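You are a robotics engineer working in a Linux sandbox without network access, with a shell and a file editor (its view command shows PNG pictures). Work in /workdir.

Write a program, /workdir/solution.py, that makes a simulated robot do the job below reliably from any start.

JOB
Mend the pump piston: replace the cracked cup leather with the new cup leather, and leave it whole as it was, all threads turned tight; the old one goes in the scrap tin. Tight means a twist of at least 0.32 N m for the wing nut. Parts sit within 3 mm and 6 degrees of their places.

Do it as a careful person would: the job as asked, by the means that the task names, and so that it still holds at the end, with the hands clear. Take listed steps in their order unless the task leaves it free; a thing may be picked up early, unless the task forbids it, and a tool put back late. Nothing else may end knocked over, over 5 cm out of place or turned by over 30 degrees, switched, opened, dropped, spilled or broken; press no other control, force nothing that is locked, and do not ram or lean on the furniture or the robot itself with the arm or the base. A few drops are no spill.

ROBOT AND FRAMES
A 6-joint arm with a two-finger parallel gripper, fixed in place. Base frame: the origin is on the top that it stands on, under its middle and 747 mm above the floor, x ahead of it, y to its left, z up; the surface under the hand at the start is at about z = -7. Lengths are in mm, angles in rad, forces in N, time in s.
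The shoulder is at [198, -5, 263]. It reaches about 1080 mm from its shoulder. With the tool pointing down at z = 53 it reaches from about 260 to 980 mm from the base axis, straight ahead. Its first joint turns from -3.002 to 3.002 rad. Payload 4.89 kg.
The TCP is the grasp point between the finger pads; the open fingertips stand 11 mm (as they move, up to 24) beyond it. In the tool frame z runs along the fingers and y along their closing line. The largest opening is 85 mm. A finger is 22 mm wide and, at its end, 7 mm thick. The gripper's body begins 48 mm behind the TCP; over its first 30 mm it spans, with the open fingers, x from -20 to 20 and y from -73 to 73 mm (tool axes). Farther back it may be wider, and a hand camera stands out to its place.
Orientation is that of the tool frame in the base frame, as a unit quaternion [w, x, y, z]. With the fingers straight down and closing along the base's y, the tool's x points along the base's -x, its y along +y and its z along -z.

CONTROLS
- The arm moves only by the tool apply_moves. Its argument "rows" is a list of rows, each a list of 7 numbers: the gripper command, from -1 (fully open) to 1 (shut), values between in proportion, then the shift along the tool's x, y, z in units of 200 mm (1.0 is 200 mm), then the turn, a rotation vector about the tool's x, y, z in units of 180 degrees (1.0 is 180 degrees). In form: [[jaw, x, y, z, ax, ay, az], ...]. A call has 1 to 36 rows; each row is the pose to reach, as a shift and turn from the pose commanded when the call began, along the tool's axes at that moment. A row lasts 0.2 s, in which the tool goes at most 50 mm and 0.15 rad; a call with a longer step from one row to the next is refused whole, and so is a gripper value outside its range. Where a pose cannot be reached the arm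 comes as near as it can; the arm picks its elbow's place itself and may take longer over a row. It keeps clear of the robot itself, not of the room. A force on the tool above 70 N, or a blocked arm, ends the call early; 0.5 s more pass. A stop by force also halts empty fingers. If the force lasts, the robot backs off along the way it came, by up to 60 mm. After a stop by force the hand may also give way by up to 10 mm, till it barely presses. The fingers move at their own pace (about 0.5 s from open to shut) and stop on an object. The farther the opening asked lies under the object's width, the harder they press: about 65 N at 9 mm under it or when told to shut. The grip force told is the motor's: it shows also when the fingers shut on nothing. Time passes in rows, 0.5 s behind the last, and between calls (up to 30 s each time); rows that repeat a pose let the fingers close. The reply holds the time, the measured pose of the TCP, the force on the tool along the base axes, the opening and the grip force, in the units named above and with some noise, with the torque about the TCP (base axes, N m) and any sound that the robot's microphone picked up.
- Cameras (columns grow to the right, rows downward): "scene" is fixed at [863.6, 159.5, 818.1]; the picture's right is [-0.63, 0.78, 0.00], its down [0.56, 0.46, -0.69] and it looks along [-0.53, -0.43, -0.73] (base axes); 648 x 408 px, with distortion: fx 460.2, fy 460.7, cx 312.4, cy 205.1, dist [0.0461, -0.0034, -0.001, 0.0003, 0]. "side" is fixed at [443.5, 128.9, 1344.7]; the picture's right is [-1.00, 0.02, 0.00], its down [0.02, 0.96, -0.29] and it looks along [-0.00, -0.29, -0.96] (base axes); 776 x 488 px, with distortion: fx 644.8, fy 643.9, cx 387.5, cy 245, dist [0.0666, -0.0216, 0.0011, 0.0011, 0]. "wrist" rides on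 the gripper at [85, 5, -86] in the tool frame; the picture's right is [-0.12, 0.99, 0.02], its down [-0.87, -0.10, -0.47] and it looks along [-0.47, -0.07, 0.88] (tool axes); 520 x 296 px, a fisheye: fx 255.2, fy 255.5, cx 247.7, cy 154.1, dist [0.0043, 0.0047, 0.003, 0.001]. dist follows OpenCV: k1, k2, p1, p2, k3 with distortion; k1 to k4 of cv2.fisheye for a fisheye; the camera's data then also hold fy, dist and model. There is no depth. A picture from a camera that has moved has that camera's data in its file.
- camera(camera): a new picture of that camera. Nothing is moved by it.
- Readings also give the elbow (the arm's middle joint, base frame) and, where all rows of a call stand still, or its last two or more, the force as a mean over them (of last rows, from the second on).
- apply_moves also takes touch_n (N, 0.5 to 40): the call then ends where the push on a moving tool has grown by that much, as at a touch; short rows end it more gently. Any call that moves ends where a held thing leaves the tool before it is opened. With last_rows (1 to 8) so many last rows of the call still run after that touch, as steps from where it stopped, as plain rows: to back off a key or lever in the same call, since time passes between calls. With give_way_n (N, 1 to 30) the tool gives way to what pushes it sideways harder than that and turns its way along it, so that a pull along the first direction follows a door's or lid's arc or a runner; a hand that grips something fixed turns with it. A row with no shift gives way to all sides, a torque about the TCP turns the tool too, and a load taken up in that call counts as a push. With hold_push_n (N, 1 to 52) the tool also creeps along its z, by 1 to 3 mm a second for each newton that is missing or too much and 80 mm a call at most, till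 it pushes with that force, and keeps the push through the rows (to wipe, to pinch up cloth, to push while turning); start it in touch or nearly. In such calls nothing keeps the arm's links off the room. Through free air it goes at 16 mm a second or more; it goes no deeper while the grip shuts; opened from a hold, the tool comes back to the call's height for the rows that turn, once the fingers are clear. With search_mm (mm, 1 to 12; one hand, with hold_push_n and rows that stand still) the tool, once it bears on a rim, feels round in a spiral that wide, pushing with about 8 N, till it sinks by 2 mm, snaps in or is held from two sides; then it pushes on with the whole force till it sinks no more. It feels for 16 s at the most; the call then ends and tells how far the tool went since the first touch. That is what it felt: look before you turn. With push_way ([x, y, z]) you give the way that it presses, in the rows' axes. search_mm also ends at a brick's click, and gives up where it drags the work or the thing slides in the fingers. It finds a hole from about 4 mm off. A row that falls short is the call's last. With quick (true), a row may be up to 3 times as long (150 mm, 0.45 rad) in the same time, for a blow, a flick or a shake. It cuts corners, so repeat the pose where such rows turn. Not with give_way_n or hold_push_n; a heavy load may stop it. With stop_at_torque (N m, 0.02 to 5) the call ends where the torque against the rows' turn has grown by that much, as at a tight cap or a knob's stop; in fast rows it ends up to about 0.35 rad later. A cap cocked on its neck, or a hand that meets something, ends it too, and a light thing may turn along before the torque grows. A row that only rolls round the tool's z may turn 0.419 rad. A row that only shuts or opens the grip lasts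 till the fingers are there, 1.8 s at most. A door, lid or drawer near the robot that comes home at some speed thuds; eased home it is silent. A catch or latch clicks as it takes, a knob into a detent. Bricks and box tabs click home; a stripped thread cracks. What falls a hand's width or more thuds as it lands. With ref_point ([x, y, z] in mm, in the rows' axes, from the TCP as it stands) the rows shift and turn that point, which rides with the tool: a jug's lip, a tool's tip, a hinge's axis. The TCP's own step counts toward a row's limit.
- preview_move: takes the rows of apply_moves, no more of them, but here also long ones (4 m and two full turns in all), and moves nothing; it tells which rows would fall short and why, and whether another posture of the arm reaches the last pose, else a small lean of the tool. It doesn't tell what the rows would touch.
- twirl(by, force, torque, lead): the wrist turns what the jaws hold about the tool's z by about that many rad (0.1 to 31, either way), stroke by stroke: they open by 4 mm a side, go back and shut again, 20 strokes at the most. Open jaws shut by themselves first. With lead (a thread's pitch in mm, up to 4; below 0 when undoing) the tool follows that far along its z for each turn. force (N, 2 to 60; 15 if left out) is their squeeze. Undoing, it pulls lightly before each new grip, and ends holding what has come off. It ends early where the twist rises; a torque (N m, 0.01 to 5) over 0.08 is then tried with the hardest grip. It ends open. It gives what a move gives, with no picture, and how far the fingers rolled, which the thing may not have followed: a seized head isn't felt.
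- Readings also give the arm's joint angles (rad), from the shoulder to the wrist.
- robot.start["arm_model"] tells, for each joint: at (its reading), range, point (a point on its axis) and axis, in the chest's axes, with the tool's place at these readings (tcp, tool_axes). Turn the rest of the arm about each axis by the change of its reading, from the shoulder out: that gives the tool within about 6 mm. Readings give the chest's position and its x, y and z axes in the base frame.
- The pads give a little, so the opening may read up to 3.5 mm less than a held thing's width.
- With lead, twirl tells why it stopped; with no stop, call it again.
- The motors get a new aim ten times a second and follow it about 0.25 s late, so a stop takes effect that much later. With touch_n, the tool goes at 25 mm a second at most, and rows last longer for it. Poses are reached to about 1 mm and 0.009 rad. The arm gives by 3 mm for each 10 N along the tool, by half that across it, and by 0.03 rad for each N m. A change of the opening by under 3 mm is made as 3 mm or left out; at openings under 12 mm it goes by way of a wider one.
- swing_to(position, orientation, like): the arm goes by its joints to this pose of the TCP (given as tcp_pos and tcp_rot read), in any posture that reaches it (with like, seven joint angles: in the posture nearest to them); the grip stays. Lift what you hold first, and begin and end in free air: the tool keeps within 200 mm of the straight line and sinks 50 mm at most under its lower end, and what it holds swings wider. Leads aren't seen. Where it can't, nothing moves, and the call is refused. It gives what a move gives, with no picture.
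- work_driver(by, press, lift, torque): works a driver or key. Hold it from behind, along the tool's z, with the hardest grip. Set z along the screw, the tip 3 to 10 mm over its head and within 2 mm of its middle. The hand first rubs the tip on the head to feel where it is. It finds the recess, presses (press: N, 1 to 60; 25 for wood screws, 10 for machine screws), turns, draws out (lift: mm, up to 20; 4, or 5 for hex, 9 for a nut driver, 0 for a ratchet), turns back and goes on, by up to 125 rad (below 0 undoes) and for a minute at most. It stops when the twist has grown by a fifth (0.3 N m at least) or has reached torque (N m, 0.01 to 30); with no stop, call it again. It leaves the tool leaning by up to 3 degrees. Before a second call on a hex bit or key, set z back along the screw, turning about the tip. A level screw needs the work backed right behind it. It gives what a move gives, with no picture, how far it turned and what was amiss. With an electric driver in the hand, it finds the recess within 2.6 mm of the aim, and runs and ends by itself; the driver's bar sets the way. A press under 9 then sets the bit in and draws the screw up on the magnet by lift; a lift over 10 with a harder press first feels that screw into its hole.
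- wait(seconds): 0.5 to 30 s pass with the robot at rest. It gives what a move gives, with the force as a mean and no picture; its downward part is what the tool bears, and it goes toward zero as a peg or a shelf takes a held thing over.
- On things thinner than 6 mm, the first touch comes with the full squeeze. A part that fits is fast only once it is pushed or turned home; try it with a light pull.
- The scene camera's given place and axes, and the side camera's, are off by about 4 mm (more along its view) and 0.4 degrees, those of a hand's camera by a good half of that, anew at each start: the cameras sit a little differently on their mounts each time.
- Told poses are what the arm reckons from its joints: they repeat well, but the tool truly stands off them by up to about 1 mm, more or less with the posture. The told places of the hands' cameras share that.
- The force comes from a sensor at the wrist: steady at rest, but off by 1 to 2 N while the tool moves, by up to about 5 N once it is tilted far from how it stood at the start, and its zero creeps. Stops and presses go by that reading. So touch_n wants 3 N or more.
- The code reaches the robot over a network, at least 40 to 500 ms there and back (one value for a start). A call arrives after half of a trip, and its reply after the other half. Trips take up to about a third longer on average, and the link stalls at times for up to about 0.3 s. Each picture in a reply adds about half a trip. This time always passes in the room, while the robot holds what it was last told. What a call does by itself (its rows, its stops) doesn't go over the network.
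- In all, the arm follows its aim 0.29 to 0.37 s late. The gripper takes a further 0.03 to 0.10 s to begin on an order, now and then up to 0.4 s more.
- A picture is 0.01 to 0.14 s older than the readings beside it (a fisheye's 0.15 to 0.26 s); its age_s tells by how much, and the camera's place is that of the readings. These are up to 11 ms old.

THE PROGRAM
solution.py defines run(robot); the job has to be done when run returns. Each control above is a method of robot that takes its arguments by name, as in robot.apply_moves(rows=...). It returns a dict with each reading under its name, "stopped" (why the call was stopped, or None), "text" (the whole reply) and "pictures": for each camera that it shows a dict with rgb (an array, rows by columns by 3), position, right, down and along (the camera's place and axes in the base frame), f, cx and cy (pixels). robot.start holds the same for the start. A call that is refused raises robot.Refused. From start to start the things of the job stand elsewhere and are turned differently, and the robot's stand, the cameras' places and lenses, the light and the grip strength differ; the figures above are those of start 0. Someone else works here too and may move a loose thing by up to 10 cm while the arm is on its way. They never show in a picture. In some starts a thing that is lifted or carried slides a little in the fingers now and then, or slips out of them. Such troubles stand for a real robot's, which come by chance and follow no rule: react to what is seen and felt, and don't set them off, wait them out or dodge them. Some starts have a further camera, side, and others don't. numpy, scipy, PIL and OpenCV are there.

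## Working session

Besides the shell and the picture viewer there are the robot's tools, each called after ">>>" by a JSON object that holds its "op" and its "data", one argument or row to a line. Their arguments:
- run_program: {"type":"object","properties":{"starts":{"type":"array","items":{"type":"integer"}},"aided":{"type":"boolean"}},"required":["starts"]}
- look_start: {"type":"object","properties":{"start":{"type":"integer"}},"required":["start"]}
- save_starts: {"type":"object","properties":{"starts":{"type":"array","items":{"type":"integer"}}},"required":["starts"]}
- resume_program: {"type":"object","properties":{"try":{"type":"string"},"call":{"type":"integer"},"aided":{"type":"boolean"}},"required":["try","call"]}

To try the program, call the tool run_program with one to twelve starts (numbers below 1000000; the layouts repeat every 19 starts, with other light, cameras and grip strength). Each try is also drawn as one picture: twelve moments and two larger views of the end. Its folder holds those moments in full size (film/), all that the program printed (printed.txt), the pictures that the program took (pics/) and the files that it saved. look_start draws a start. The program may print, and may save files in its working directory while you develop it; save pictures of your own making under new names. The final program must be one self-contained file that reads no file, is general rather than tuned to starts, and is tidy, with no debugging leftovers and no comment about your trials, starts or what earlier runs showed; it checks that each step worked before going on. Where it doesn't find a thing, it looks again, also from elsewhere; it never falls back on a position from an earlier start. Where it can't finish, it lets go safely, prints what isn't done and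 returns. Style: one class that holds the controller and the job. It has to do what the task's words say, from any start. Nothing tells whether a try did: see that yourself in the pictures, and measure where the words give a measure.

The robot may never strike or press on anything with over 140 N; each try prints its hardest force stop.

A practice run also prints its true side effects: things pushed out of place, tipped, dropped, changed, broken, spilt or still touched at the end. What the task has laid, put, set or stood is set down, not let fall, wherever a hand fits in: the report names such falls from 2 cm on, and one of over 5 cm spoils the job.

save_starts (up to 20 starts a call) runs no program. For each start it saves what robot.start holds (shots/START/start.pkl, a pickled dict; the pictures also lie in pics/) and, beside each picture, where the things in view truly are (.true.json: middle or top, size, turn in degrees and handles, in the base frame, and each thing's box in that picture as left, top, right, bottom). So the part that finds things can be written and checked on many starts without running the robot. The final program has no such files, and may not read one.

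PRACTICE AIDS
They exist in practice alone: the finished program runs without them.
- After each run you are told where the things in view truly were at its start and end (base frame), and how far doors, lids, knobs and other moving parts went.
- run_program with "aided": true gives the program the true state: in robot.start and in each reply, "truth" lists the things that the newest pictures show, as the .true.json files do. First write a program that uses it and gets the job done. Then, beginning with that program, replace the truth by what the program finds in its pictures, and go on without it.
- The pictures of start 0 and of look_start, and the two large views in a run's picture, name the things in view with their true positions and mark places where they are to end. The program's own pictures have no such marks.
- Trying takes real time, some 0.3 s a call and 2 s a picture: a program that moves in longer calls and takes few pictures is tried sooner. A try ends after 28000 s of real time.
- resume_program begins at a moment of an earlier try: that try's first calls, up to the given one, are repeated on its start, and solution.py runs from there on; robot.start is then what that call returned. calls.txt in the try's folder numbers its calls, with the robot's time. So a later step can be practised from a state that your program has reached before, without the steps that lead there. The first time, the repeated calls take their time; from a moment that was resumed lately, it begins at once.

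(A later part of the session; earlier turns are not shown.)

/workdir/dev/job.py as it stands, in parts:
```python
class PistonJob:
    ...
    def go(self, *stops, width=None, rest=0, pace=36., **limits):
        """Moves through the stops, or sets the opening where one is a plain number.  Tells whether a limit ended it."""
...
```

```bash
cd /workdir && cat dev/vis.py; cat dev/wrap.py dev/mk.sh dev/res.py dev/x6.py
```

```text
"""Mend the pump piston: strip the rod, swap the cup leather, build it up again and tighten the wing nut.

Lengths are in mm, angles in rad, forces in N.  Things are found by laying models of them over the edges in the
hand camera's pictures; heights, seats and the nut's twist are felt.
"""
from functools import lru_cache
from types import SimpleNamespace as Bag

import cv2
import numpy as np
from scipy.spatial import ConvexHull
from scipy.spatial.transform import Rotation

UP = np.array([0., 0., 1.])
ROD_TOP = 160.
PITCH = 1.5
HUB_TOP = 13.8  # over the wing nut's foot
TIGHT, TWIST = .32, .6  # N m: what counts as tight, and what the nut is given
HOLD_DOWN = 50.  # the push on the nut that keeps the loose jig from turning with it
GIVE, SWAY = .43, .1  # mm that the arm yields for each newton of a downward push: upward, and away from its base
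ROLL_LIMIT = 2.75  # of the wrist's last joint
SWING_LIMIT = 1.72  # of the first joint near the bench; beyond it the upper arm meets the robot's stand
LEANS = -.5, 1.3  # how far the hand can lean near the bench, camera down and camera up
# Sizes at scale 1.  seat: height of the part's foot over the bench when it is on the rod; tips: height of the
# fingertips over its foot in the grip; waist: height of the middle of its widest stretch; squeeze: how far the
# opening asked lies under its width; either_way: whether it may end upside down.
PARTS = {
    'old leather': Bag(seat=89., radius=28., height=16., tips=5., waist=9., squeeze=11., soft=True, either_way=True),
    'new leather': Bag(seat=89., radius=28., height=16., tips=5., waist=9., squeeze=11., soft=True, either_way=False),
    'spreader': Bag(seat=92.5, radius=23.5, height=25., tips=15., waist=17., squeeze=10., soft=False, either_way=True),
    'valve cage': Bag(seat=118.5, radius=19., height=30., tips=7., waist=18., squeeze=10., soft=False, either_way=True),
    'wing nut': Bag(seat=148.5, radius=24., height=26., tips=8., waist=20., squeeze=12., soft=False, either_way=False),
}
NUT = 'wing nut'
# Points on the outside of the fingers, the gripper's body, its camera and the wrist, in the tool's frame.
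HAND = np.array([(i * x, j * y, z) for i in (-1, 1) for j in (-1, 1) for x, y, z in (
    (11, 42, 5), (16, 60, -25), (20, 73, -48), (20, 25, -48), (38, 15, -85), (42, 25, -150), (45, 45, -230),
    (60, 60, -330))] + [(x, y, -80) for x in (70, 112) for y in (-25, 30)], float)


# ---------------------------------------------------------------- poses

def rot(vector):
    return Rotation.from_rotvec(vector).as_matrix()


def pose(p, R=np.eye(3), s=1.):
    """A frame at p with the axes R, for a model of scale s."""
    return Bag(p=np.array(p, float), R=R, s=s)


def compose(frame, local):
    return pose(frame.p + frame.R @ local.p, frame.R @ local.R, local.s)


def relative(frame, other):
    return pose((other.p - frame.p) @ frame.R, frame.R.T @ other.R, other.s)


def place(at, points):
    return at.p + at.s * np.asarray(points) @ at.R.T


def heading(vector):
    return np.arctan2(vector[1], vector[0])


def tilt(at):
    return np.arccos(np.clip(at.R[2, 2], -1, 1))


def tool_pose(stop):
    """The tool's pose at a stop: x, y, z, yaw, and lean about the closing line from fingers straight down."""
    return pose(stop[:3], rot(stop[3] * UP) @ rot([0, np.pi + stop[4], 0]))


def moved(stop, up=0., turn=0.):
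    return stop + [0, 0, up, turn, 0]


def bearing(point):
    """The angle of the arm's first joint with the tool upright over a point."""
    x, y = point[0] - 60, point[1]
    return np.arctan2(y, x) - np.arcsin(133.3 / np.maximum(np.hypot(x, y), 133.3))


def screwed(stop, turn):
    """The stop after a turn that follows the rod's thread."""
    return moved(stop, turn * PITCH / (2 * np.pi), turn)


def pressed(stop, force):
    """What to aim at so that the tool stays at a stop and pushes down with a force."""
    return stop - force * np.array([SWAY * np.cos(bearing(stop)), SWAY * np.sin(bearing(stop)), GIVE, 0, 0])


def reach_of_tips(width):
    """How far the fingertips stand beyond the TCP at an opening."""
    return np.sqrt(57.1 ** 2 - (width / 2 - 4.9) ** 2) - 32.3


# ---------------------------------------------------------------- models

def ring(bore, radius, low, high, lit=(0, 0), taper=0.):
    """An upright tube.  Each row of its edges holds a point, the edge's direction and its lighter side (0: either).

    lit tells whether the top face is known to be lighter than what lies inside it, and than what lies outside it.
    taper is how much both radii shrink for each mm down from the top.
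    """
    def at_height(r, z):
        return r - taper * (high - z)

    def edge(r, a, z, way, side=0):
        return (at_height(r, z) * np.cos(a), at_height(r, z) * np.sin(a), z, *way, side)

    def holds(q):
        r, z = np.hypot(q[..., 0], q[..., 1]), q[..., 2]
        return (r > at_height(bore, z) + .1) & (r < at_height(radius, z) - .1) & (z > low + .1) & (z < high - .1)

    def flanks(eye):
        spread = np.arccos(min(1., radius / np.hypot(*eye[:2])))
        return [edge(radius, heading(eye) + way * spread, z, UP)
                for way in (-1, 1) for z in np.arange(low + 2, high - 1, 3.) if spread]

    edges = [edge(r, a, z, (-np.sin(a), np.cos(a), 0), side * (z == high))
             for r, side in ((bore, lit[0]), (radius, -lit[1])) if r
             for a in np.linspace(0, 2 * np.pi, int(14 + 1.5 * r), endpoint=False) for z in (low, high)]
    return Bag(edges=np.array(edges), holds=holds, flanks=flanks)


def prism(face, sweep):
    """A convex face swept along a vector, in the same form as a ring."""
    near = np.array(face, float)
    far = near + sweep
    edges = []
    for a, b in [*zip(near, np.roll(near, 1, 0)), *zip(far, np.roll(far, 1, 0)), *zip(near, far)]:
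        length = np.linalg.norm(b - a)
        edges += [(*p, *(b - a) / length, 0) for p in np.linspace(a, b, int(1.5 * np.sqrt(length)) + 2)[1:-1]]
    planes = np.unique(ConvexHull(np.vstack([near, far])).equations.round(6), axis=0)
    return Bag(edges=np.array(edges), holds=lambda q: (q @ planes[:, :3].T + planes[:, 3] < -.1).all(-1),
               flanks=lambda eye: [])


def slab(length, width, low, high):
    return prism([(i * length / 2, j * width / 2, low) for i, j in ((1, 1), (-1, 1), (-1, -1), (1, -1))],
                 (high - low) * UP)


@lru_cache(None)
def part_shape(name, z=0.):
    """A part of the piston with its foot at height z."""
    if name == NUT:
        wing = (8, 0), (24, 14.5), (24, 26), (17, 26), (8, 13)
        return [ring(5.4, 10.4, z, z + 13.4),
                *(prism([(side * x, -3, z + h) for x, h in wing], (0, 6, 0)) for side in (-1, 1))]
    part = PARTS[name]
    if part.soft:
        return [ring(5.5, 25.8, z, z + 4), ring(25.8, part.radius, z, z + 16.3, [name == 'new leather'] * 2, .09)]
    bore, height = (5.4, 25.) if name == 'spreader' else (6.6, 30.)
    return [ring(bore, part.radius, z, z + height, (1, 0))]


def part_points(name, at):
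    return place(at, np.vstack([solid.edges[:, :3] for solid in part_shape(name)]))


def middle(name, at):
    return place(at, PARTS[name].height / 2 * UP)


def turned_over(name, at):
    """The pose of a part that fills the same room the other way up."""
    return pose(place(at, PARTS[name].height * UP), at.R @ rot([np.pi, 0, 0]), at.s)


def jig_shape(names=()):
    """The jig with its rod and piston plate, and these parts on the rod."""
    shape = [slab(149, 98.5, 0, 12), slab(48, 39, 12, 57), ring(0, 24, 79, 89), ring(0, 4.5, 89, ROD_TOP)]
    return shape + [solid for name in names for solid in part_shape(name, PARTS[name].seat)]


def hidden(shape, points, eye):
    """Which points the shape hides from the eye, all in the shape's frame."""
    rays = eye - points
    rays /= np.linalg.norm(rays, axis=1, keepdims=True)
    along = points[:, None] + rays[:, None] * np.r_[.6, 1.2, 2:30:1.5, 30:170:4.][:, None]
    return np.any([solid.holds(along).any(1) for solid in shape], axis=0)


def outline(view, shape, at):
    """The edges of a shape that the camera sees, in the shape's frame."""
    eye = (view.pos - at.p) @ at.R / at.s
    edges = np.vstack([solid.edges for solid in shape] + [edge for solid in shape for edge in solid.flanks(eye)])
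    return edges[~hidden(shape, edges[:, :3], eye)]


# ---------------------------------------------------------------- pictures

def make_view(picture):
    return Bag(rgb=picture['rgb'].astype(np.float32), pos=np.array(picture['position'], float),
               axes=np.array([picture['right'], picture['down'], picture['along']], float),
               f=np.array([picture['f'], picture.get('fy', picture['f'])]), c=np.array([picture['cx'], picture['cy']]),
               dist=np.array(picture.get('dist', np.zeros(5))), fisheye=picture.get('model') == 'fisheye',
               clear=np.ones(picture['rgb'].shape[:2], np.float32), slopes={})


def remount(view, change):
    """The view with its camera shifted and turned on the hand."""
    shift, turn = view.tool.R @ change[:3], rot(view.tool.R @ change[3:])
    return Bag(**{**vars(view), 'pos': view.pos + shift, 'axes': view.axes @ turn.T})


def project(view, points):
    x, y, z = np.moveaxis((points - view.pos) @ view.axes.T, -1, 0)
    if view.fisheye:
        r = np.hypot(x, y) + 1e-9
        angle = np.arctan2(r, z)
        gain = angle * np.polyval([*view.dist[3::-1], 1], np.minimum(angle ** 2, 2.5)) / r
        return np.stack([x * gain, y * gain], -1) * view.f + view.c
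    k1, k2, p1, p2, k3 = view.dist
    x, y = x / np.maximum(z, 1e-3), y / np.maximum(z, 1e-3)
    r2 = np.minimum(x * x + y * y, 1.2)
    gain = np.polyval([k3, k2, k1, 1], r2)
    return np.stack([x * gain + 2 * p1 * x * y + p2 * (r2 + 2 * x * x),
                     y * gain + 2 * p2 * x * y + p1 * (r2 + 2 * y * y)], -1) * view.f + view.c


def sample(image, pixels):
    return cv2.remap(image, np.clip(pixels, -9, 9999).astype(np.float32), None, cv2.INTER_LINEAR)


def slopes(view, blur):
    """Colour gradients along columns and rows, in units of the picture's own grain."""
    if blur not in view.slopes:
        colours = view.rgb @ np.float32([[.58, .58, .58], [1.1, -1.1, 0], [.6, .6, -1.2]]).T
        smooth = cv2.GaussianBlur(colours, (0, 0), blur)
        gx, gy = cv2.Scharr(smooth, -1, 1, 0), cv2.Scharr(smooth, -1, 0, 1)
        grain = np.sqrt(np.percentile((gx ** 2 + gy ** 2).sum(-1), 40))
        view.slopes[blur] = gx / grain, gy / grain
    return view.slopes[blur]


def edge_pixels(view, edges, at, shifts=0.):
    """Where edge points lie in the picture, and the normals of the edges there."""
    points = place(at, edges[:, :3]) + shifts
    pixels = project(view, points)
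    along = project(view, points + .3 * edges[:, 3:6] @ at.R.T) - pixels
    return pixels, along[..., ::-1] * [-1, 1] / (np.linalg.norm(along, axis=-1, keepdims=True) + 1e-9)


def edge_power(view, pixels, normals, sides, blur):
    """The squared gradient across the edges, and how well (-1 to 1) the picture bears these edges out."""
    gx, gy = (sample(g, pixels) for g in slopes(view, blur))
    rise = gx * normals[..., :1] + gy * normals[..., 1:]
    across, total = (rise ** 2).sum(-1), (gx ** 2 + gy ** 2).sum(-1)
    return across, (2 * across - total) / (total + 8) * sample(view.clear, pixels) * (rise[..., 0] * sides >= 0)


def match(views, shape, at, shifts=np.zeros((1, 3)), blur=.7, most=400):
    """How well the shape agrees with the pictures at each shift from a pose."""
    total, weight = 0., 0.
    for view in views:
        edges = outline(view, shape, at)
        edges = edges[np.unique(np.linspace(0, len(edges) - 1, most).astype(int))]
        pixels, normals = edge_pixels(view, edges, at, shifts[:, None])
        total += edge_power(view, pixels, normals, edges[:, 6], blur)[1].mean(1)
        weight += sample(view.clear, pixels).mean(1)
    return total / np.maximum(weight, .6)


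def evidence(views, shape, at):
    """Grows with each edge of the shape that the pictures show, and falls with each that they lack."""
    return sum((match([view], shape, at)[0] - .2) * len(outline(view, shape, at)) for view in views)


def firmness(views, shape, at):
    """The agreement of those edges whose direction fares worst; straight seams and rims alone earn nothing."""
    worst = []
    for view in views:
        edges = outline(view, shape, at)
        pixels, normals = edge_pixels(view, edges, at, np.zeros((1, 1, 3)))
        agree = edge_power(view, pixels, normals, edges[:, 6], .7)[1][0]
        shares = np.cos(heading(normals[0].T) - np.arange(6)[:, None] * np.pi / 6) ** 4
        worst.append((shares @ agree / np.maximum(shares @ sample(view.clear, pixels)[0], 3.)).min())
    return np.mean(worst)


def grid(radius, step):
    a = np.arange(-(radius // step), radius // step + 1) * step
    shifts = np.stack(np.meshgrid(a, a, [0.]), -1).reshape(-1, 3)
    return shifts[np.linalg.norm(shifts, axis=1) <= radius]


def nearest_edges(view, shape, at, reach):
    """The shape's edge points, each with the picture's edge next to it, its normal and a weight."""
    edges = outline(view, shape, at)
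    pixels, normals = edge_pixels(view, edges, at)
    steps = np.arange(-reach - 1, reach + 1.1, .5)
    lines = pixels[:, None] + steps[:, None] * normals[:, None]
    power, agree = edge_power(view, lines, normals[:, None], edges[:, 6:], .7)
    power = cv2.blur(np.sqrt(power), (3, 1))
    before, here, after = power[:, :-2], power[:, 1:-1], power[:, 2:]
    merit = ((here > before) & (here >= after)) * agree[:, 1:-1].clip(0) * np.exp(-(steps[1:-1] / reach) ** 2)
    best = np.arange(len(edges)), merit.argmax(1)
    bend = np.maximum(2 * here - before - after, 1e-6)
    offset = steps[1:-1][best[1]] + .25 * ((after - before) / bend)[best].clip(-1, 1)
    return edges[:, :3], pixels + offset[:, None] * normals, normals, merit[best]


def fit(views, shape, start, slack, frame=np.eye(3), mount_slack=(0,) * 6, reaches=(4, 3, 2, 1.5, 1.5)):
    """Draws a shape onto the edges in the pictures.

    slack tells how far the pose may be off: shifts and turns about the frame's axes, then the scale.  mount_slack
    tells the same of the camera on the hand.  The result is a pose with its score and the change of the mount.
    """
    slack = np.r_[slack, mount_slack]
    free = np.diag(slack)[slack > 0]

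    def state(x):
        d = x @ free
        return (pose(start.p + frame @ d[:3], rot(frame @ d[3:6]) @ start.R, start.s + d[6]),
                [remount(view, d[7:]) for view in views])

    def misses(x):
        at, seen = state(x)
        return np.concatenate([((project(view, place(at, points)) - goals) * normals).sum(1)
                               for view, (points, goals, normals, _) in zip(seen, edges)])

    x = np.zeros(len(free))
    for reach in reaches:
        found, seen = state(x)
        edges = [nearest_edges(view, shape, found, reach) for view in seen]
        merit, miss = np.concatenate([edge[3] for edge in edges]), misses(x)
        slope = np.stack([misses(x + .01 * unit) - miss for unit in np.eye(len(x))], 1) / .01
        step = np.zeros(len(x))
        for _ in range(5):
            weighted = slope.T * merit / (1 + (2 * (miss + slope @ step) / reach) ** 2) ** 2
            step = -np.linalg.solve(weighted @ slope + np.eye(len(x)), weighted @ miss + x)
        x += step
    found, seen = state(x)
    found.score, found.mount = match(seen, shape, found)[0], (x @ free)[7:]
    return found


def mask_hull(view, corners, margin=3):
    hull = cv2.convexHull(np.clip(project(view, corners), -2000, 2000).astype(np.int32))
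    cv2.fillConvexPoly(view.clear, hull, 0)
    cv2.polylines(view.clear, [hull], True, 0, 2 * margin)


def hand_view(picture, tool, width, mount):
    """A picture of the hand's camera, with the fingers masked out."""
    view = make_view(picture)
    view.tool = tool
    view = remount(view, mount)
    tip, half = reach_of_tips(width), width / 2
    fingers = [(11, [(half, tip), (half + 8, tip), (half + 13, tip - 40), (half, tip - 40)]),
               (16, [(half + 2, tip - 38), (half + 22, tip - 38), (half + 36, tip - 60), (75, -60), (8, -60)])]
    for depth, section in fingers:
        for side in (-1, 1):
            mask_hull(view, place(tool, [(x, side * y, z) for x in (-depth, depth) for y, z in section]), 2)
    mask_hull(view, place(tool, [(x, y, -46) for x in (-22, 22) for y in (-40, 40)]))
    if view.fisheye:
        rows, columns = np.indices(view.clear.shape)
        view.clear[np.hypot(columns - view.c[0], rows - view.c[1]) > .5 * view.clear.shape[1]] = 0
    return view


# ---------------------------------------------------------------- the bench from above

def top_view(views, centre, radius, step):
    """The pictures laid flat on the level plane through a point, as logarithms of colour ratios and of brightness."""
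    a = np.arange(-radius, radius + 1., step)
    cells = np.stack(np.meshgrid(a, a, [0.]), -1)[:, :, 0] + centre
    rgb, count = 0., 0.
    for view in views:
        pixels = project(view, cells)
        seen = sample(view.clear, pixels) > .99
        rgb, count = rgb + sample(cv2.blur(view.rgb, (3, 3)), pixels) * seen[..., None], count + seen
    r, g, b = np.moveaxis(np.log(rgb / np.maximum(count, 1)[..., None] + 6), -1, 0)
    return Bag(cells=cells, step=step, seen=count > 0, red=r - g, yellow=g - b, light=(r + g + b) / 3,
               warmth=r - g + .4 * (g - b))


def distance(top, point):
    return np.linalg.norm(top.cells[..., :2] - point[:2], axis=-1)


def disk(size):
    return cv2.getStructuringElement(cv2.MORPH_ELLIPSE, (size, size))


def peaks(top, values, count, apart):
    """The indices of the highest values that lie so far apart."""
    values, found = values.copy(), []
    for _ in range(count):
        found.append(np.unravel_index(values.argmax(), values.shape))
        values[distance(top, top.cells[found[-1]]) < apart] = -np.inf
    return found


PATCH_YAWS = np.arange(0, np.pi, np.pi / 18)


def patch_scores(top, inside, outside, length, width):
    """For each yaw and cell, how much it looks like the middle of a rectangle of one colour on another."""
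    a = np.arange(-(120 // top.step), 120 // top.step + 1) * top.step
    x, y = np.meshgrid(a, a)

    def mean(values, band):
        kernel = np.float32(band / band.sum())
        return (cv2.filter2D(np.float32(values * top.seen), -1, kernel, borderType=cv2.BORDER_CONSTANT)
                / np.maximum(cv2.filter2D(np.float32(top.seen), -1, kernel, borderType=cv2.BORDER_CONSTANT), .5))

    scores = []
    for yaw in PATCH_YAWS:
        out = np.maximum(abs(x * np.cos(yaw) + y * np.sin(yaw)) - length / 2,
                         abs(y * np.cos(yaw) - x * np.sin(yaw)) - width / 2)
        scores.append(mean(inside, (out > -30) & (out < -2)) * mean(outside, (out > 2) & (out < 24)) ** 2)
    return np.array(scores)


def best_patches(top, scores, count):
    return [Bag(p=top.cells[i], R=rot(PATCH_YAWS[scores[:, i[0], i[1]].argmax()] * UP), score=scores.max(0)[i])
            for i in peaks(top, scores.max(0), count, 120)]


def green_plates(groups, centre, radius, step, count):
    """The likeliest places of the jig's green plate on the wooden bench, from groups of pictures."""
    scores = 0.
    for views in groups:
        top = top_view(views, centre, radius, step)
        white = top.seen & (top.light >= np.percentile(top.light[top.seen], 85))
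        red, yellow = top.red - .7 * np.median(top.red[white]), top.yellow - .5 * np.median(top.yellow[white])
        green = np.clip((-.05 - red) / .2, 0, 1) * np.clip((yellow + .12) / .1, 0, 1)
        wood = np.clip((red + .06) / .1, 0, 1) * np.clip((red + yellow) / .1, 0, 1)
        scores += patch_scores(top, green, wood, 146, 98) ** 2
    return best_patches(top, scores * (abs(distance(top, np.zeros(2)) - 575) < 325), count)


def warmth_at(views, point):
    top = top_view(views, point, 20, 2.)
    return np.median(top.warmth[abs(distance(top, point) - 13) < 5])


def rest_poses(name, bench, scale, tumbled):
    """The ways in which a part can lie with its middle over a point of the bench."""
    part = PARTS[name]
    if name == NUT:
        ways = [(0, 0, 12, np.pi)] + [(np.pi / 2, .31, 16, 2 * np.pi), (np.pi / 2, -.31, 16, 2 * np.pi),
                                      (2.1, 0, 16, 2 * np.pi), (np.pi, 0, 12, np.pi)] * tumbled
    elif part.soft:
        ways = [(0, 0, 1, 0), (.26, 0, 8, 2 * np.pi)] + [(1.48, 0, 16, 2 * np.pi), (np.pi, 0, 1, 0)] * tumbled
    else:
        ways = [(0, 0, 1, 0)] + [(np.pi / 2, 0, 10, np.pi)] * tumbled
    poses = []
    for tipped, rolled, count, span in ways:
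        for yaw in np.linspace(0, span, count, endpoint=False):
            at = pose(bench, rot(yaw * UP) @ rot([tipped, 0, 0]) @ rot(rolled * UP), scale)
            at.p += bench - [*middle(name, at)[:2], part_points(name, at)[:, 2].min()]
            poses.append(at)
    return poses


def scan(views, shape, poses, radius, step, count, plane=np.eye(3)):
    """The best few of these poses, each shifted in a plane to where it agrees most with the pictures."""
    shifts, found = grid(radius, step) @ plane.T, []
    nearest = min(np.linalg.norm(view.pos - poses[0].p) for view in views)
    blur = float(np.clip(round(.6 * step * views[0].f[0] / nearest * 2) / 2, .7, 2))
    for at in poses:
        scores = match(views, shape, at, shifts, blur, 100)
        found.append(Bag(**vars(pose(at.p + shifts[scores.argmax()], at.R, at.s)), score=scores.max()))
    return sorted(found, key=lambda at: -at.score)[:count]


def small_things(views, centre, radius):
    """Places on a level plane where edges run all ways, as they do round a small part and not in the wood's grain."""
    total, weight = 0., 0.
    for view in views:
        top = top_view([view], centre, radius, 2.5)
        inner = cv2.erode(np.float32(top.seen), np.ones((5, 5)))
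        colours = cv2.GaussianBlur(np.float32(np.dstack([top.light, 3 * top.red, 2 * top.yellow])), (0, 0), .8)
        gx, gy = cv2.Sobel(colours, -1, 1, 0), cv2.Sobel(colours, -1, 0, 1)
        xx, xy, yy = (gx * gx).sum(-1), (gx * gy).sum(-1), (gy * gy).sum(-1)
        xx, xy, yy = (cv2.GaussianBlur(v * inner / (xx + yy + .25), (0, 0), 6) for v in (xx, xy, yy))
        total, weight = total + xx + yy - np.hypot(xx - yy, 2 * xy), weight + cv2.GaussianBlur(inner, (0, 0), 6)
    return top, total / np.maximum(weight, .6)


def changes(before, after, centre, radius):
    """How much each place on a level plane differs between two sets of pictures that were taken from the same poses."""
    gaps = []
    for old, new in zip(before, after):
        was, top = (top_view([view], centre, radius, 2.5) for view in (old, new))
        gap = np.dstack([top.light - was.light, 3 * (top.red - was.red), 2 * (top.yellow - was.yellow)])
        gap = np.minimum(np.linalg.norm(gap - np.median(gap[top.seen], axis=0), axis=-1) - .08, .4).clip(0)
        gaps.append(np.where(top.seen & was.seen, cv2.GaussianBlur(gap * top.seen * was.seen, (0, 0), 4), np.inf))
    return top, np.nan_to_num(np.min(gaps, axis=0), posinf=0.)


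import pickle, traceback, time, copy
_S = Bag(n=0, truth={}, pics=[], calls=[], lines=[], job=None, last=None)
_N = {'old leather': 'cracked cup leather', 'new leather': 'cup leather', 'spreader': 'brass spreader'}
def _f(v):
    if isinstance(v, Bag) and hasattr(v, 'p'):
        return '<%s y%.1f t%.1f%s%s>' % (_f(v.p), np.degrees(heading(v.R[:, 0])), np.degrees(tilt(v)), ' s%.3f' % np.max(v.s) if hasattr(v, 's') else '', ' sc%.2f' % v.score if hasattr(v, 'score') else '')
    if isinstance(v, (np.ndarray, list, tuple)): return '[' + ' '.join(_f(x) for x in v) + ']'
    if isinstance(v, (float, np.floating)): return '%.2f' % v if abs(v) < 10 else '%.1f' % v
    return str(v)
def _t(n):
    t = _S.truth.get(_N.get(n, n))
    return '' if not t else '%s %s z%s y%s t%s' % (n, _f([int(x) for x in t['centre'][:2]]), int(t['foot_top_z'][0]), int(t['yaw']), t['tilt'])
def log(*a):
    line = '#%d %s' % (_S.n, ' '.join(_f(x) for x in a))
    for x in a:
        if isinstance(x, str) and x in PARTS and _t(x): line += ' | ' + _t(x)
    if a[0] in ('see jig', 'measured', 'felt', 'tight'): line += ' | ' + _t('piston jig')
    if a[0] in ('tight', 'started', 'pull', 'felt'): line += ' | ' + _t('wing nut')
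    if a[0].startswith('tin'): line += ' | ' + _t('scrap tin')
    _S.lines.append(line)
    if a[0] == 'STEP' or a[0] == 'TROUBLE':
        st = {k: v for k, v in vars(_S.job).items() if k not in ('robot', 'reading') and not callable(v)}
        st['survey'] = [Bag(**{**vars(v), 'slopes': {}, 'rgb': v.rgb.astype(np.uint8), 'clear': v.clear > .5}) for v in st['survey']]
        if len(_S.lines) < 3000: pickle.dump(st, open('state_%d.pkl' % _S.n, 'wb'))
class _Spy:
    def __init__(s, r):
        s._r = r; s.start = r.start; s.Refused = r.Refused; s._note(r.start)
    def _note(s, o):
        if 'tcp_pos' in o: _S.last = o
        t = o.get('truth')
        for th in ((t['things'] if isinstance(t, dict) else t) if t else []):
            if 'centre' in th: _S.truth[th['name']] = th
    def __getattr__(s, name):
        def call(**kw):
            o = getattr(s._r, name)(**kw); _S.n += 1; s._note(o); l = _S.last
            if name == 'camera':
                j = _S.job
                _S.pics.append(dict(tag=str(_S.n), n=_S.n, cam=kw['camera'], pic=o['pictures'][kw['camera']], tcp=l['tcp_pos'], rot=l['tcp_rot'], width=l['gripper_width'], truth=dict(_S.truth),
                                    mount=j.mount.copy(), jig=copy.deepcopy(j.jig), held=copy.deepcopy(j.held), stack=list(j.stack), by=[f.name for f in traceback.extract_stack()[-6:-1]]))
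            else:
                w, x, y, z = o['tcp_rot']; R = Rotation.from_quat([x, y, z, w]).as_matrix()
                _S.lines.append('   %d t%.0f %s r%d p%s y%.1f j%.2f F%s T%s w%.1f g%.0f %s %s' % (_S.n, o['time_s'], traceback.extract_stack()[-4].name, len(kw.get('rows', [])), _f(o['tcp_pos']), np.degrees(heading(R[:, 1])) - 90, o['joint angles'][-1], _f(o.get('mean force', o['force'])), _f(o['wrist_torque']), o['gripper_width'], o['finger_force'], (o['stopped'] or '')[:50], ' '.join(x for x in o['text'].split('\n') if 'sound' in x or 'heard' in x or 'reach' in x)))
            return o
        return call
def run(robot):
    t0 = time.process_time()
    try:
        _S.job = PistonJob(_Spy(robot))
        _dev(_S.job)
    except BaseException:
        _S.lines.append(traceback.format_exc()); print(traceback.format_exc()[-600:])
    finally:
        _S.lines.append('cpu %.0f' % (time.process_time() - t0))
        open('trace.txt', 'w').write('\n'.join(_S.lines) + '\n')
        pickle.dump(_S.pics, open('log.pkl', 'wb'))
def _dev(job):
    job.run()
cd /workdir; cat dev/vis.py dev/job.py dev/wrap.py $@ > solution.py; python3 -c "import solution"
def _load(job, run):
    import glob, re
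    p = np.array(job.reading['tcp_pos'])
    st = pickle.load(open('/workdir/runs/%s.pkl' % run, 'rb'))
    for v in st['survey']:
        v.rgb = v.rgb.astype(np.float32); v.clear = v.clear.astype(np.float32)
    return st
def _pick(job, runs):
    sts = [_load(job, r) for r in runs]
    st = min(sts, key=lambda s: np.linalg.norm(s['jig'].p[:2] - np.array(job.reading['tcp_pos'][:2])))
    for k, v in st.items():
        if k not in ('aim', 'told', 'width'): setattr(job, k, v)
def _row(job, tag=''):
    n, j, c = _S.truth['wing nut'], _S.truth['piston jig'], _S.truth['valve cage']
    r = job.reading
    print(tag, 'y%.1f z%.1f F%.0f T%.2f w%.1f g%.0f | nut %s jig %s cage %s' % (np.degrees(heading(job.tool().R[:, 1])) - 90, r['tcp_pos'][2], job.push(), job.twist(), r['gripper_width'], r['finger_force'], n['yaw'], j['yaw'], c['yaw']))


def _dev(job):
    _pick(job, ['033_start99/state_113', '033_start102/state_104'])
    job.held = None
    s = job.jig.s
    def z(n): return _S.truth[n]['foot_top_z'][0]
    def y(n): return _S.truth[n]['yaw']
    job.look()
    g = job.over_rod(job.level(92.5) + 15 + reach_of_tips(job.span('spreader') - 2))
    op, sh = job.span('spreader') + 18, job.span('spreader') - 10
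    Y = np.r_[tool_pose(g).R[:, 1], 0, 0]; X = np.r_[tool_pose(g).R[:, 0], 0, 0]
    def test(tag):
        job.go(op, g, g, sh, rest=2); z0 = z('cracked cup leather')
        job.go(moved(g, 10), rest=2); free = z('cracked cup leather') - z0 < 3
        print(tag, 'FREE' if free else 'clings', z('piston plate'), y('cracked cup leather'), y('brass spreader'), _S.truth['piston jig']['centre'])
        job.go(g, pace=4); job.go(op, rest=1)
        return free
    job.go(moved(g, 20), width=op)
    job.go(g + 3 * Y, g + 3 * Y, sh, op, g - 3 * Y, g - 3 * Y, sh, op, rest=1)
    if test('B'): return
    job.go(g, sh, g + 3 * X, g - 3 * X, g + 3 * Y, g - 3 * Y, g, op, rest=1)
    if test('A'): return
    l = moved(g, -11)
    job.go(75., l, l, job.span('old leather') - 10, l, 75., g, rest=1)
    if test('D'): return
    job.go(75., l, l, job.span('old leather') - 10, l, moved(l, turn=.8), l, moved(l, turn=.8), l, 75., g, rest=1)
    if test('D2'): return
    d = (g[2] - (job.level(105.3) + reach_of_tips(50))) / 200
    j = lambda w: 1 - w / 42.5
    a = .2 / np.pi
    o = job.robot.apply_moves(rows=[[j(72), 0, 2/200, 0, a/2, 0, 0], [j(72), 0, 4/200, d, a, 0, 0]] + [[j(72), 0, 4/200, d, a, 0, 0]] * 2 + [[j(38), 0, 4/200, d, a, 0, 0]] * 3 + [[j(72), 0, 4/200, d, a, 0, 0]] + [[j(72), 0, 2/200, 0, a/2, 0, 0], [j(72), 0, 0, 0, 0, 0, 0]])
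    print(o['stopped'])
    if test('H'): return
```

```bash
cd /workdir && python3 - <<'E'
s=open('dev/x6.py').read()
a=s.index("    job.go(g + 3 * Y, g + 3 * Y"); b=s.index("    d = (g[2]")
open('dev/x7.py','w').write(s[:a]+"    job.go(g, rest=1)\n"+s[b:])
E
sh dev/mk.sh dev/res.py dev/x7.py; cat dev/ev.sh dev/tr.sh; sh dev/tr.sh 033_start99 98 125 all
```

```text
# usage: ev.sh runprefix [pattern]
for d in /workdir/runs/$1*; do echo "== $(basename $d)"; grep -E "^#[0-9]+ (${2:-TROUBLE|SLID|stays|tight|DROP})|Traceback|Error|^cpu" $d/trace.txt | sed -e 's/ s0\.9[0-9]*//g' -e 's/ s1\.0[0-9]*//g' -e 's/stopped in row [0-9]*: //' | cut -c1-${W:-130}; cat $d/printed.txt | grep -i stopped; done
# usage: tr.sh run from to [all]
awk -v a=$2 -v b=$3 -v all=$4 '{n=$1; sub("#","",n); if (n+0>=a && n+0<=b && (all!="" || $0 ~ /^#/)) print}' /workdir/runs/*$1/trace.txt | sed -e 's/; the commanded pose is now[a-z ]*//' -e 's/stopped in row \([0-9]*\): the force on the tool changed by/touch\1/' -e 's/ s0\.9[0-9]*//' -e 's/ s1\.0[0-9]*//' | cut -c1-${W:-150}
   98 t242 travel r11 p[551.2 -103.8 68.0] y-74.8 j0.83 F[0.00 0.20 -0.60] T[-0.03 0.00 -0.01] w34.0 g29  
#99 held valve cage <[-0.63 0.07 31.4] y45.4 t179.8> 0.90 [-0.24 0.07 0.58] | valve cage [552 -104] z37 y-120 t0
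   100 t246 set_down r3 p[551.8 -103.9 22.6] y-74.8 j0.83 F[0.10 0.00 1.20] T[-0.01 0.01 -0.01] w34.0 g29 touch3 
#100 set down valve cage True -1.21 22.5 0.00 | valve cage [552 -104] z-8 y-120 t0
   101 t248 release r2 p[551.8 -103.9 22.5] y-74.8 j0.83 F[0.12 -0.26 0.45] T[0.03 -0.04 0.00] w49.6 g0  
   102 t250 rise r4 p[551.7 -104.0 82.4] y-74.7 j0.83 F[-0.40 0.00 0.38] T[0.03 -0.01 -0.02] w49.6 g0  
#102 STEP 4 take the spreader off
   103 t253 travel r11 p[506.4 -273.6 194.3] y-74.7 j0.50 F[-0.33 -0.49 0.16] T[0.02 -0.01 -0.01] w85.1 g0  
   105 t257 look_round r10 p[506.8 -273.3 194.8] y-254.8 j-2.64 F[0.20 0.00 -0.10] T[0.01 0.04 0.01] w85.1 g0  
#106 see jig spreader True <[506.8 -273.3 -7.60] y29.1 t0.0 sc0.70> 0.70 369.8 253.1 [-0.10 0.04 0.00] | spreader [507 -273] z78 y-150 t0 | piston jig
   107 t261 travel r7 p[506.7 -273.1 194.6] y15.5 j-1.08 F[-0.23 -0.28 -0.20] T[0.03 -0.01 -0.01] w85.1 g0  
   108 t262 grip_on_rod r2 p[506.7 -273.1 194.6] y15.5 j-1.08 F[-0.26 -0.33 -0.19] T[0.05 -0.04 0.00] w85.1 g0  
   109 t264 travel r5 p[506.8 -273.4 126.4] y15.5 j-1.08 F[-0.10 -0.10 0.40] T[0.02 0.00 0.00] w61.0 g0  
   110 t266 grip r2 p[507.1 -273.4 115.3] y15.5 j-1.08 F[0.00 -0.10 0.40] T[0.01 -0.02 0.00] w61.0 g0  
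   111 t268 close r3 p[507.0 -273.3 115.3] y15.5 j-1.08 F[-0.23 -0.09 0.52] T[0.02 -0.02 0.00] w42.5 g30  
#111 closed spreader <[0.22 0.00 37.7] y166.4 t179.8> | spreader [507 -273] z77 y-150 t0
   112 t271 check_leather_stays r2 p[506.8 -273.0 165.4] y15.5 j-1.08 F[-0.10 0.10 -3.10] T[-0.03 -0.02 -0.01] w42.5 g30  
#113 held spreader <[0.18 -0.06 37.5] y166.4 t179.9> 0.84 [-0.04 -0.06 -0.16] | spreader [507 -273] z127 y-150 t0
#113 stays -52.0 -32.9
#113 TROUBLE the old leather clings to the spreader spreader | spreader [507 -273] z127 y-150 t0
   114 t273 let_go r2 p[506.8 -273.1 165.3] y15.5 j-1.08 F[-0.05 0.02 -3.24] T[0.02 -0.03 0.00] w42.5 g30  
   115 t278 let_go r27 p[507.1 -273.3 115.0] y15.5 j-1.08 F[-0.10 -0.20 -2.20] T[0.02 -0.01 0.00] w42.5 g30 stopped in row 19: the force on the tool c
   116 t280 release r2 p[507.1 -273.3 115.0] y15.5 j-1.08 F[-0.17 -0.42 -0.10] T[0.04 -0.04 0.01] w58.1 g0  
   117 t282 rise r5 p[506.9 -273.0 215.1] y15.5 j-1.08 F[-0.35 0.31 0.05] T[0.00 -0.02 -0.01] w58.1 g0  
   118 t285 travel r11 p[506.8 -272.9 195.3] y-44.6 j-0.03 F[-0.27 -0.26 0.08] T[0.04 -0.07 0.01] w84.7 g0  
   119 t287 look_round r3 p[506.8 -272.9 195.3] y-23.8 j-0.39 F[0.00 -0.40 0.30] T[0.05 0.00 0.00] w84.7 g0  
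   121 t290 look_round r10 p[506.7 -272.9 195.0] y-203.9 j2.75 F[-0.20 0.00 0.20] T[-0.01 -0.04 0.01] w84.7 g0  
#122 see jig spreader True <[507.1 -273.1 -7.60] y30.0 t0.0 sc0.67> 0.67 358.3 233.3 [0.26 0.19 0.00] | spreader [507 -273] z78 y-150 t0 | piston jig 
   123 t294 travel r9 p[507.1 -273.5 195.0] y-84.1 j0.66 F[0.06 -0.11 0.11] T[-0.02 -0.02 0.01] w84.7 g0  
   125 t298 look_round r10 p[507.2 -273.3 194.7] y-263.7 j-2.49 F[-0.20 0.00 0.20] T[-0.01 -0.04 -0.01] w84.7 g0  
```

>>> {"op": "resume_program", "data": {
  "try": "runs/033_start99",
  "call": 106,
  "aided": true
}}

```text
start 99: the program ran to its end; ended at 277 s after 8 calls; force stops 0; side effects: none; picture: runs/038_start99/film.png
truly, at the start (base frame, mm): piston jig middle [507.0, -274.0, 66.0], turned -154.0 degrees; piston plate middle [507.0, -274.0, 69.0], turned -154.0 degrees; cup leather middle [714.0, -259.0, 9.0], turned -80.0 degrees; brass spreader middle [507.0, -274.0, 90.0], turned -154.0 degrees; valve cage middle [507.0, -274.0, 116.0], turned -154.0 degrees; wing nut middle [507.0, -274.0, 142.0], turned -154.0 degrees; cracked cup leather middle [507.0, -274.0, 81.0], turned -154.0 degrees; scrap tin top [199.0, -295.0, -4.0], turned 171.0 degrees; spares board middle [697.0, -214.0, -3.0], turned 162.0 degrees
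truly, at the end (base frame, mm): piston jig middle [509.0, -273.0, 66.0], turned -150.0 degrees; piston plate middle [508.0, -273.0, 69.0], turned -150.0 degrees; cup leather middle [714.0, -259.0, 9.0], turned -80.0 degrees; brass spreader middle [508.0, -274.0, 90.0], turned -150.0 degrees; valve cage middle [552.0, -104.0, 6.0], turned -120.0 degrees; wing nut middle [447.0, -110.0, 4.0], turned 106.0 degrees; cracked cup leather middle [508.0, -273.0, 81.0], turned -150.0 degrees; scrap tin top [199.0, -295.0, -4.0], turned 171.0 degrees; spares board middle [697.0, -214.0, -3.0], turned 162.0 degrees; scrap tin middle [199.0, -295.0, 7.0], turned 171.0 degrees; frog game leaflet middle [776.0, -534.0, 119.0], turned -174.0 degrees; pump piston leaflet middle [179.0, -555.0, 119.0], turned 179.0 degrees
None
H FREE 65.0 -150.0 -150.0 [509.0, -273.0, 66.0]
```

```bash
cd /workdir && sh dev/ev.sh 033_start106; sh dev/ev.sh 033_start104; grep -n "wrench\|leave_nut\|bear_on" runs/033_start106/trace.txt | cut -c1-150 | head -60
```

```text
== 033_start106
#26 TROUBLE the wing nut's hub was not felt where it was seen wing nut | wing nut [412 -277] z132 y-45 t0
#92 TROUBLE the held thing left the tool; the commanded pose is now the measured one wing nut | wing nut [421 -453] z-8 y-86 t0
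#143 stays 55.8 5.35
#306 tight 0.03 0.03 0.00 | piston jig [410 -277] z-8 y-45 t0 | wing nut [410 -277] z133 y-33 t0
#332 tight 0.03 0.03 0.00 | piston jig [410 -277] z-8 y-45 t0 | wing nut [410 -277] z132 y151 t0
#345 TROUBLE the force on the tool passed its limit at 73 N (the readings are from after the stop); the commanded pose is now the 
#368 tight 0.63 0.63 0.00 | piston jig [410 -276] z-8 y-45 t0 | wing nut [410 -276] z132 y96 t0
cpu 25
== 033_start104
#101 stays 38.5 1.37
#136 SLID -0.02 0.47
#274 tight 0.02 0.02 0.00 | piston jig [499 -218] z-6 y118 t0 | wing nut [499 -218] z132 y-15 t0
#299 TROUBLE the force on the tool passed its limit at 120 N (the readings are from after the stop); the commanded pose is now the
#330 tight 0.74 0.74 0.00 | piston jig [499 -218] z-6 y117 t0 | wing nut [499 -218] z131 y44 t0
cpu 21
20:   24 t43 bear_on_nut r1 p[411.9 -277.3 185.8] y-45.4 j-0.18 F[0.80 0.20 0.40] T[-0.04 0.12 0.04] w13.1 g0  
21:   25 t45 bear_on_nut r9 p[412.9 -277.4 169.8] y-45.4 j-0.18 F[0.20 0.20 0.90] T[-0.03 0.04 0.03] w13.1 g0 stopped in row 9: the force on the tool 
22:   26 t46 bear_on_nut r2 p[412.9 -277.4 169.8] y-45.4 j-0.18 F[0.22 -0.20 0.44] T[0.01 0.01 0.03] w13.1 g0  
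35:   39 t66 bear_on_nut r1 p[412.6 -276.7 185.6] y-45.4 j-0.18 F[-0.30 0.30 0.10] T[-0.04 -0.04 0.01] w12.7 g0  
36:   40 t69 bear_on_nut r9 p[412.3 -277.5 169.9] y-45.4 j-0.18 F[0.20 0.00 0.20] T[0.02 0.04 0.04] w12.7 g0 stopped in row 9: the force on the tool c
37:   41 t70 bear_on_nut r2 p[412.3 -277.5 169.9] y-45.4 j-0.18 F[0.30 -0.10 0.04] T[0.03 0.05 0.02] w12.7 g0  
39:   42 t72 bear_on_nut r3 p[412.5 -277.1 170.0] y-45.3 j-0.18 F[0.76 1.66 0.34] T[0.03 -0.01 0.05] w5.5 g54  
40:   43 t74 bear_on_nut r8 p[412.2 -276.8 169.8] y-45.4 j-0.18 F[2.41 -0.43 53.5] T[0.32 0.31 0.06] w5.5 g54  
44:   47 t83 leave_nut r8 p[412.3 -276.9 169.8] y-31.6 j-0.42 F[0.50 0.40 0.00] T[-0.02 0.03 0.01] w14.1 g0  
309:   282 t563 bear_on_nut r1 p[411.1 -276.7 178.9] y13.4 j-1.21 F[-0.10 0.10 -0.60] T[0.00 -0.07 0.03] w13.1 g0  
310:   283 t565 bear_on_nut r9 p[411.3 -276.9 171.2] y13.4 j-1.21 F[-0.10 -0.20 -0.20] T[-0.02 -0.07 0.02] w13.1 g0 stopped in row 6: the force on the
311:   284 t566 bear_on_nut r2 p[411.2 -276.9 171.2] y13.4 j-1.21 F[0.17 -0.21 -0.22] T[0.01 -0.06 0.02] w13.1 g0  
313:   285 t568 bear_on_nut r3 p[411.3 -276.5 171.5] y13.4 j-1.21 F[-0.77 2.13 1.10] T[0.00 -0.06 0.04] w5.5 g55  
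314:   286 t570 bear_on_nut r8 p[411.1 -276.2 171.5] y13.4 j-1.20 F[1.15 2.77 54.7] T[0.02 0.14 0.03] w5.5 g54  
315:   287 t572 wrench r5 p[411.2 -276.3 171.4] y1.3 j-0.99 F[1.41 2.85 54.3] T[0.00 0.24 0.05] w5.5 g54  
316:   288 t574 wrench r5 p[411.1 -276.4 171.3] y-11.6 j-0.77 F[1.63 2.23 54.2] T[0.10 0.33 0.06] w5.5 g55  
317:   289 t576 wrench r5 p[411.1 -276.4 171.2] y-24.4 j-0.54 F[1.54 1.97 54.4] T[0.21 0.29 0.05] w5.5 g54  
318:   290 t577 wrench r5 p[411.0 -276.5 171.1] y-37.0 j-0.33 F[1.20 1.45 54.4] T[0.23 0.27 0.05] w5.5 g55  
319:   291 t579 wrench r5 p[410.9 -276.6 171.1] y-49.5 j-0.11 F[1.20 1.42 54.6] T[0.27 0.24 0.07] w5.5 g54  
320:   292 t581 wrench r5 p[410.8 -276.6 171.0] y-62.0 j0.11 F[1.45 -1.99 54.0] T[0.26 0.15 0.06] w5.5 g55  
321:   293 t582 wrench r5 p[410.7 -276.6 171.0] y-74.5 j0.33 F[0.92 -0.58 54.1] T[0.03 -0.01 0.06] w5.5 g54  
322:   294 t584 wrench r5 p[410.6 -276.6 170.9] y-87.2 j0.55 F[0.66 -0.35 54.2] T[0.00 -0.05 0.06] w5.5 g54  
323:   295 t586 wrench r5 p[410.5 -276.5 170.9] y-99.6 j0.77 F[0.43 2.73 55.0] T[-0.04 0.17 0.05] w5.5 g54  
324:   296 t588 wrench r5 p[410.4 -276.5 170.8] y-112.4 j0.99 F[1.28 2.97 54.7] T[-0.10 0.24 0.05] w5.5 g54  
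325:   297 t589 wrench r5 p[410.4 -276.4 170.8] y-124.8 j1.21 F[1.16 3.35 54.7] T[-0.09 0.19 0.04] w5.5 g54  
326:   298 t591 wrench r5 p[410.5 -276.4 170.7] y-137.7 j1.44 F[1.30 3.08 54.7] T[-0.06 0.20 0.06] w5.5 g55  
327:   299 t593 wrench r5 p[410.5 -276.3 170.6] y-149.9 j1.65 F[2.57 3.40 54.4] T[-0.13 0.54 0.06] w5.5 g54  
328:   300 t594 wrench r5 p[410.6 -276.3 170.6] y-163.0 j1.88 F[2.61 3.38 54.1] T[-0.09 0.47 0.06] w5.5 g54  
329:   301 t596 wrench r5 p[410.6 -276.4 170.5] y-175.2 j2.09 F[2.38 3.20 54.2] T[0.05 0.54 0.06] w5.5 g54  
330:   302 t598 wrench r5 p[410.7 -276.4 170.5] y-187.8 j2.31 F[2.54 2.89 54.3] T[0.22 0.55 0.04] w5.5 g54  
331:   303 t600 wrench r5 p[410.6 -276.5 170.3] y-200.7 j2.54 F[2.24 2.36 54.4] T[0.37 0.55 0.05] w5.5 g55  
332:   304 t601 wrench r5 p[410.6 -276.5 170.2] y-213.1 j2.75 F[1.54 1.39 54.3] T[0.45 0.35 0.04] w5.5 g55  
333:   305 t604 leave_nut r8 p[410.5 -276.5 170.2] y-213.1 j2.75 F[-0.40 0.40 3.40] T[-0.02 0.00 0.04] w14.1 g0  
341:   312 t616 bear_on_nut r1 p[410.5 -276.3 177.3] y-33.4 j-0.39 F[0.30 0.00 -0.50] T[0.01 0.01 0.03] w13.1 g0  
342:   313 t618 bear_on_nut r9 p[410.9 -277.0 170.1] y-33.4 j-0.39 F[0.10 -0.10 0.20] T[-0.01 -0.03 0.03] w13.1 g0 stopped in row 6: the force on the 
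343:   314 t619 bear_on_nut r2 p[410.8 -277.0 170.1] y-33.4 j-0.39 F[0.27 0.04 -0.08] T[-0.04 -0.02 0.03] w13.1 g0  
345:   315 t620 bear_on_nut r3 p[410.9 -276.9 170.3] y-33.4 j-0.39 F[0.25 0.57 0.31] T[-0.06 -0.03 0.05] w5.5 g55  
346:   316 t623 bear_on_nut r8 p[410.9 -276.7 170.2] y-33.4 j-0.39 F[2.56 -1.32 53.7] T[0.15 0.25 0.05] w5.5 g55  
347:   317 t624 wrench r5 p[410.8 -276.7 170.1] y-45.9 j-0.17 F[2.83 -1.72 54.0] T[0.26 0.29 0.06] w5.5 g54  
348:   318 t626 wrench r5 p[410.6 -276.8 170.0] y-58.6 j0.05 F[2.52 -1.88 54.4] T[0.25 0.26 0.07] w5.5 g54  
349:   319 t628 wrench r5 p[410.5 -276.8 170.0] y-71.0 j0.27 F[1.72 -0.83 54.1] T[0.04 0.14 0.04] w5.5 g55  
350:   320 t630 wrench r5 p[410.4 -276.8 169.9] y-83.7 j0.48 F[1.47 -0.80 54.3] T[0.01 0.04 0.04] w5.5 g54  
351:   321 t631 wrench r5 p[410.3 -276.6 170.0] y-96.3 j0.71 F[1.93 -0.49 54.2] T[0.00 0.19 0.06] w5.5 g54  
352:   322 t633 wrench r5 p[410.2 -276.5 170.0] y-109.1 j0.93 F[2.13 -0.51 54.5] T[-0.01 0.20 0.06] w5.5 g54  
353:   323 t635 wrench r5 p[410.1 -276.4 169.9] y-121.6 j1.15 F[2.59 -0.45 54.4] T[-0.04 0.28 0.04] w5.5 g54  
354:   324 t636 wrench r5 p[410.2 -276.4 169.8] y-134.2 j1.37 F[-0.06 2.20 55.1] T[0.04 0.24 0.06] w5.5 g54  
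355:   325 t638 wrench r5 p[410.1 -276.3 169.8] y-146.8 j1.59 F[1.40 2.45 54.6] T[-0.05 0.44 0.05] w5.5 g54  
356:   326 t640 wrench r5 p[410.2 -276.4 169.7] y-159.3 j1.81 F[0.19 1.94 54.8] T[0.04 0.48 0.06] w5.5 g54  
357:   327 t642 wrench r5 p[410.2 -276.3 169.7] y-172.1 j2.04 F[-0.14 1.34 55.0] T[0.16 0.59 0.04] w5.5 g54  
358:   328 t643 wrench r5 p[410.2 -276.3 169.6] y-184.8 j2.26 F[2.52 1.76 54.4] T[0.21 0.58 0.08] w5.5 g54  
359:   329 t645 wrench r5 p[410.2 -276.3 169.5] y-196.9 j2.47 F[2.70 2.19 54.3] T[0.29 0.58 0.08] w5.5 g54  
360:   330 t647 wrench r5 p[410.2 -276.2 169.5] y-209.4 j2.68 F[2.97 1.17 54.5] T[0.47 0.62 0.05] w5.5 g54  
361:   331 t650 leave_nut r8 p[410.0 -276.3 169.7] y-209.4 j2.68 F[-0.30 0.40 3.40] T[0.05 -0.01 0.05] w14.1 g0  
369:   338 t661 bear_on_nut r1 p[410.2 -277.1 177.3] y-29.9 j-0.45 F[0.00 0.20 -0.10] T[-0.02 -0.01 0.04] w13.7 g0  
370:   339 t663 bear_on_nut r9 p[410.3 -277.4 169.7] y-29.9 j-0.45 F[-0.20 0.00 0.20] T[-0.02 -0.07 0.03] w13.7 g0 stopped in row 6: the force on the 
371:   340 t664 bear_on_nut r2 p[410.3 -277.4 169.7] y-29.9 j-0.45 F[-0.06 -0.11 0.07] T[0.02 -0.06 0.01] w13.7 g0  
373:   341 t666 bear_on_nut r3 p[410.5 -276.9 169.9] y-29.7 j-0.46 F[0.19 1.26 1.09] T[0.38 0.43 0.05] w5.5 g54  
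374:   342 t668 bear_on_nut r8 p[410.5 -276.7 169.7] y-29.8 j-0.45 F[2.02 1.46 52.2] T[0.31 0.35 0.06] w5.5 g54  
375:   343 t670 wrench r5 p[410.4 -276.8 169.6] y-42.5 j-0.23 F[1.14 2.11 55.0] T[0.22 0.24 0.02] w5.5 g54  
376:   344 t672 wrench r5 p[410.3 -276.9 169.5] y-54.6 j-0.02 F[1.03 1.88 55.0] T[0.21 0.19 0.14] w5.5 g54  
```

```bash
cd /workdir && sh dev/ev.sh 033_start103 "TROUBLE|tin|measured" | head -20; grep -n "see_tin\|travel" runs/033_start103/trace.txt | tail -12 | cut -c1-260
```

```text
== 033_start103
#17 measured <[155.1 515.3 -11.2] y43.4 t0.0 sc0.66> [0.45 -0.91 0.00 -0.00 -0.00 0.00] 0.62 | piston jig [155 515] z-8 y-137 t0
#17 tin <[9.14 333.3 10.8] y80.0 t0.0 sc0.77> | scrap tin [11 335] z-8 y-96 t0
#133 TROUBLE the arm fell short old leather | old leather [47 381] z272 y-150 t1
#157 TROUBLE the arm fell short old leather | old leather [120 373] z274 y176 t0
#181 TROUBLE the arm fell short old leather | old leather [120 374] z273 y165 t0
#205 TROUBLE the arm fell short old leather | old leather [121 373] z274 y171 t0
#229 TROUBLE the arm fell short old leather | old leather [117 373] z273 y163 t0
#253 TROUBLE the arm fell short old leather | old leather [118 373] z273 y151 t0
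#277 TROUBLE the arm fell short old leather | old leather [118 373] z275 y156 t0
#301 TROUBLE the arm fell short old leather | old leather [117 373] z273 y148 t0
cpu 22
Stopped: the arm fell short. Not done: put the old leather in the scrap tin; put the new leather on; put the spreader on; put the valve cage on; put the wing nut on; tighten the wing nut.
280:   261 t593 travel r11 p[154.7 516.6 198.3] y10.3 j0.95 F[0.32 -0.76 -0.90] T[0.11 0.05 -0.01] w85.0 g0  
283:   265 t600 travel r6 p[154.8 516.5 198.0] y-229.9 j-1.14 F[0.70 -1.22 -0.96] T[0.21 0.07 -0.01] w85.0 g0  
286:   269 t608 travel r11 p[313.4 446.2 86.1] y-49.6 j1.66 F[0.90 -1.40 -0.40] T[0.20 0.11 -0.01] w85.0 g0  
290:   273 t617 travel r17 p[313.0 446.4 30.8] y-64.6 j1.92 F[0.00 -0.40 -0.80] T[0.07 -0.01 0.00] w71.0 g0  
295:   277 t626 travel r19 p[117.1 373.8 301.1] y-29.4 j1.57 F[1.10 -0.40 -1.20] T[0.07 0.11 0.00] w46.5 g37  out of reach, approached as far as the arm can: row 14 (row 14: the arm would meet the robot's body; short by 18.0 mm and 0.052 rad)
298:   279 t631 travel r13 p[315.1 445.4 63.1] y-59.3 j1.82 F[0.60 -0.80 -0.60] T[0.12 0.03 -0.01] w46.5 g36  
305:   285 t644 travel r11 p[155.0 515.9 197.1] y0.6 j1.12 F[0.67 -0.90 -0.96] T[0.15 0.10 0.00] w85.0 g0  
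308:   289 t652 travel r11 p[155.0 515.9 196.7] y-239.3 j-0.98 F[0.91 -1.02 -1.02] T[0.12 0.04 -0.03] w85.0 g0  
311:   293 t659 travel r11 p[316.9 444.4 85.8] y-59.5 j1.82 F[0.50 -0.50 -0.80] T[0.07 0.03 0.00] w85.0 g0  
315:   297 t670 travel r26 p[316.4 445.2 31.5] y-44.4 j1.56 F[1.20 -0.50 -0.80] T[0.10 0.13 -0.01] w71.0 g0  
320:   301 t680 travel r19 p[117.2 373.4 299.5] y-22.4 j1.45 F[0.70 -0.80 -1.20] T[0.13 0.07 -0.01] w46.5 g32  out of reach, approached as far as the arm can: row 14 (row 14: the arm would meet the robot's body; short by 18.0 mm and 0.035 rad)
323:   303 t685 travel r13 p[315.6 444.9 62.9] y-52.2 j1.70 F[0.70 -0.50 -0.80] T[0.09 0.04 -0.02] w46.5 g32  
```

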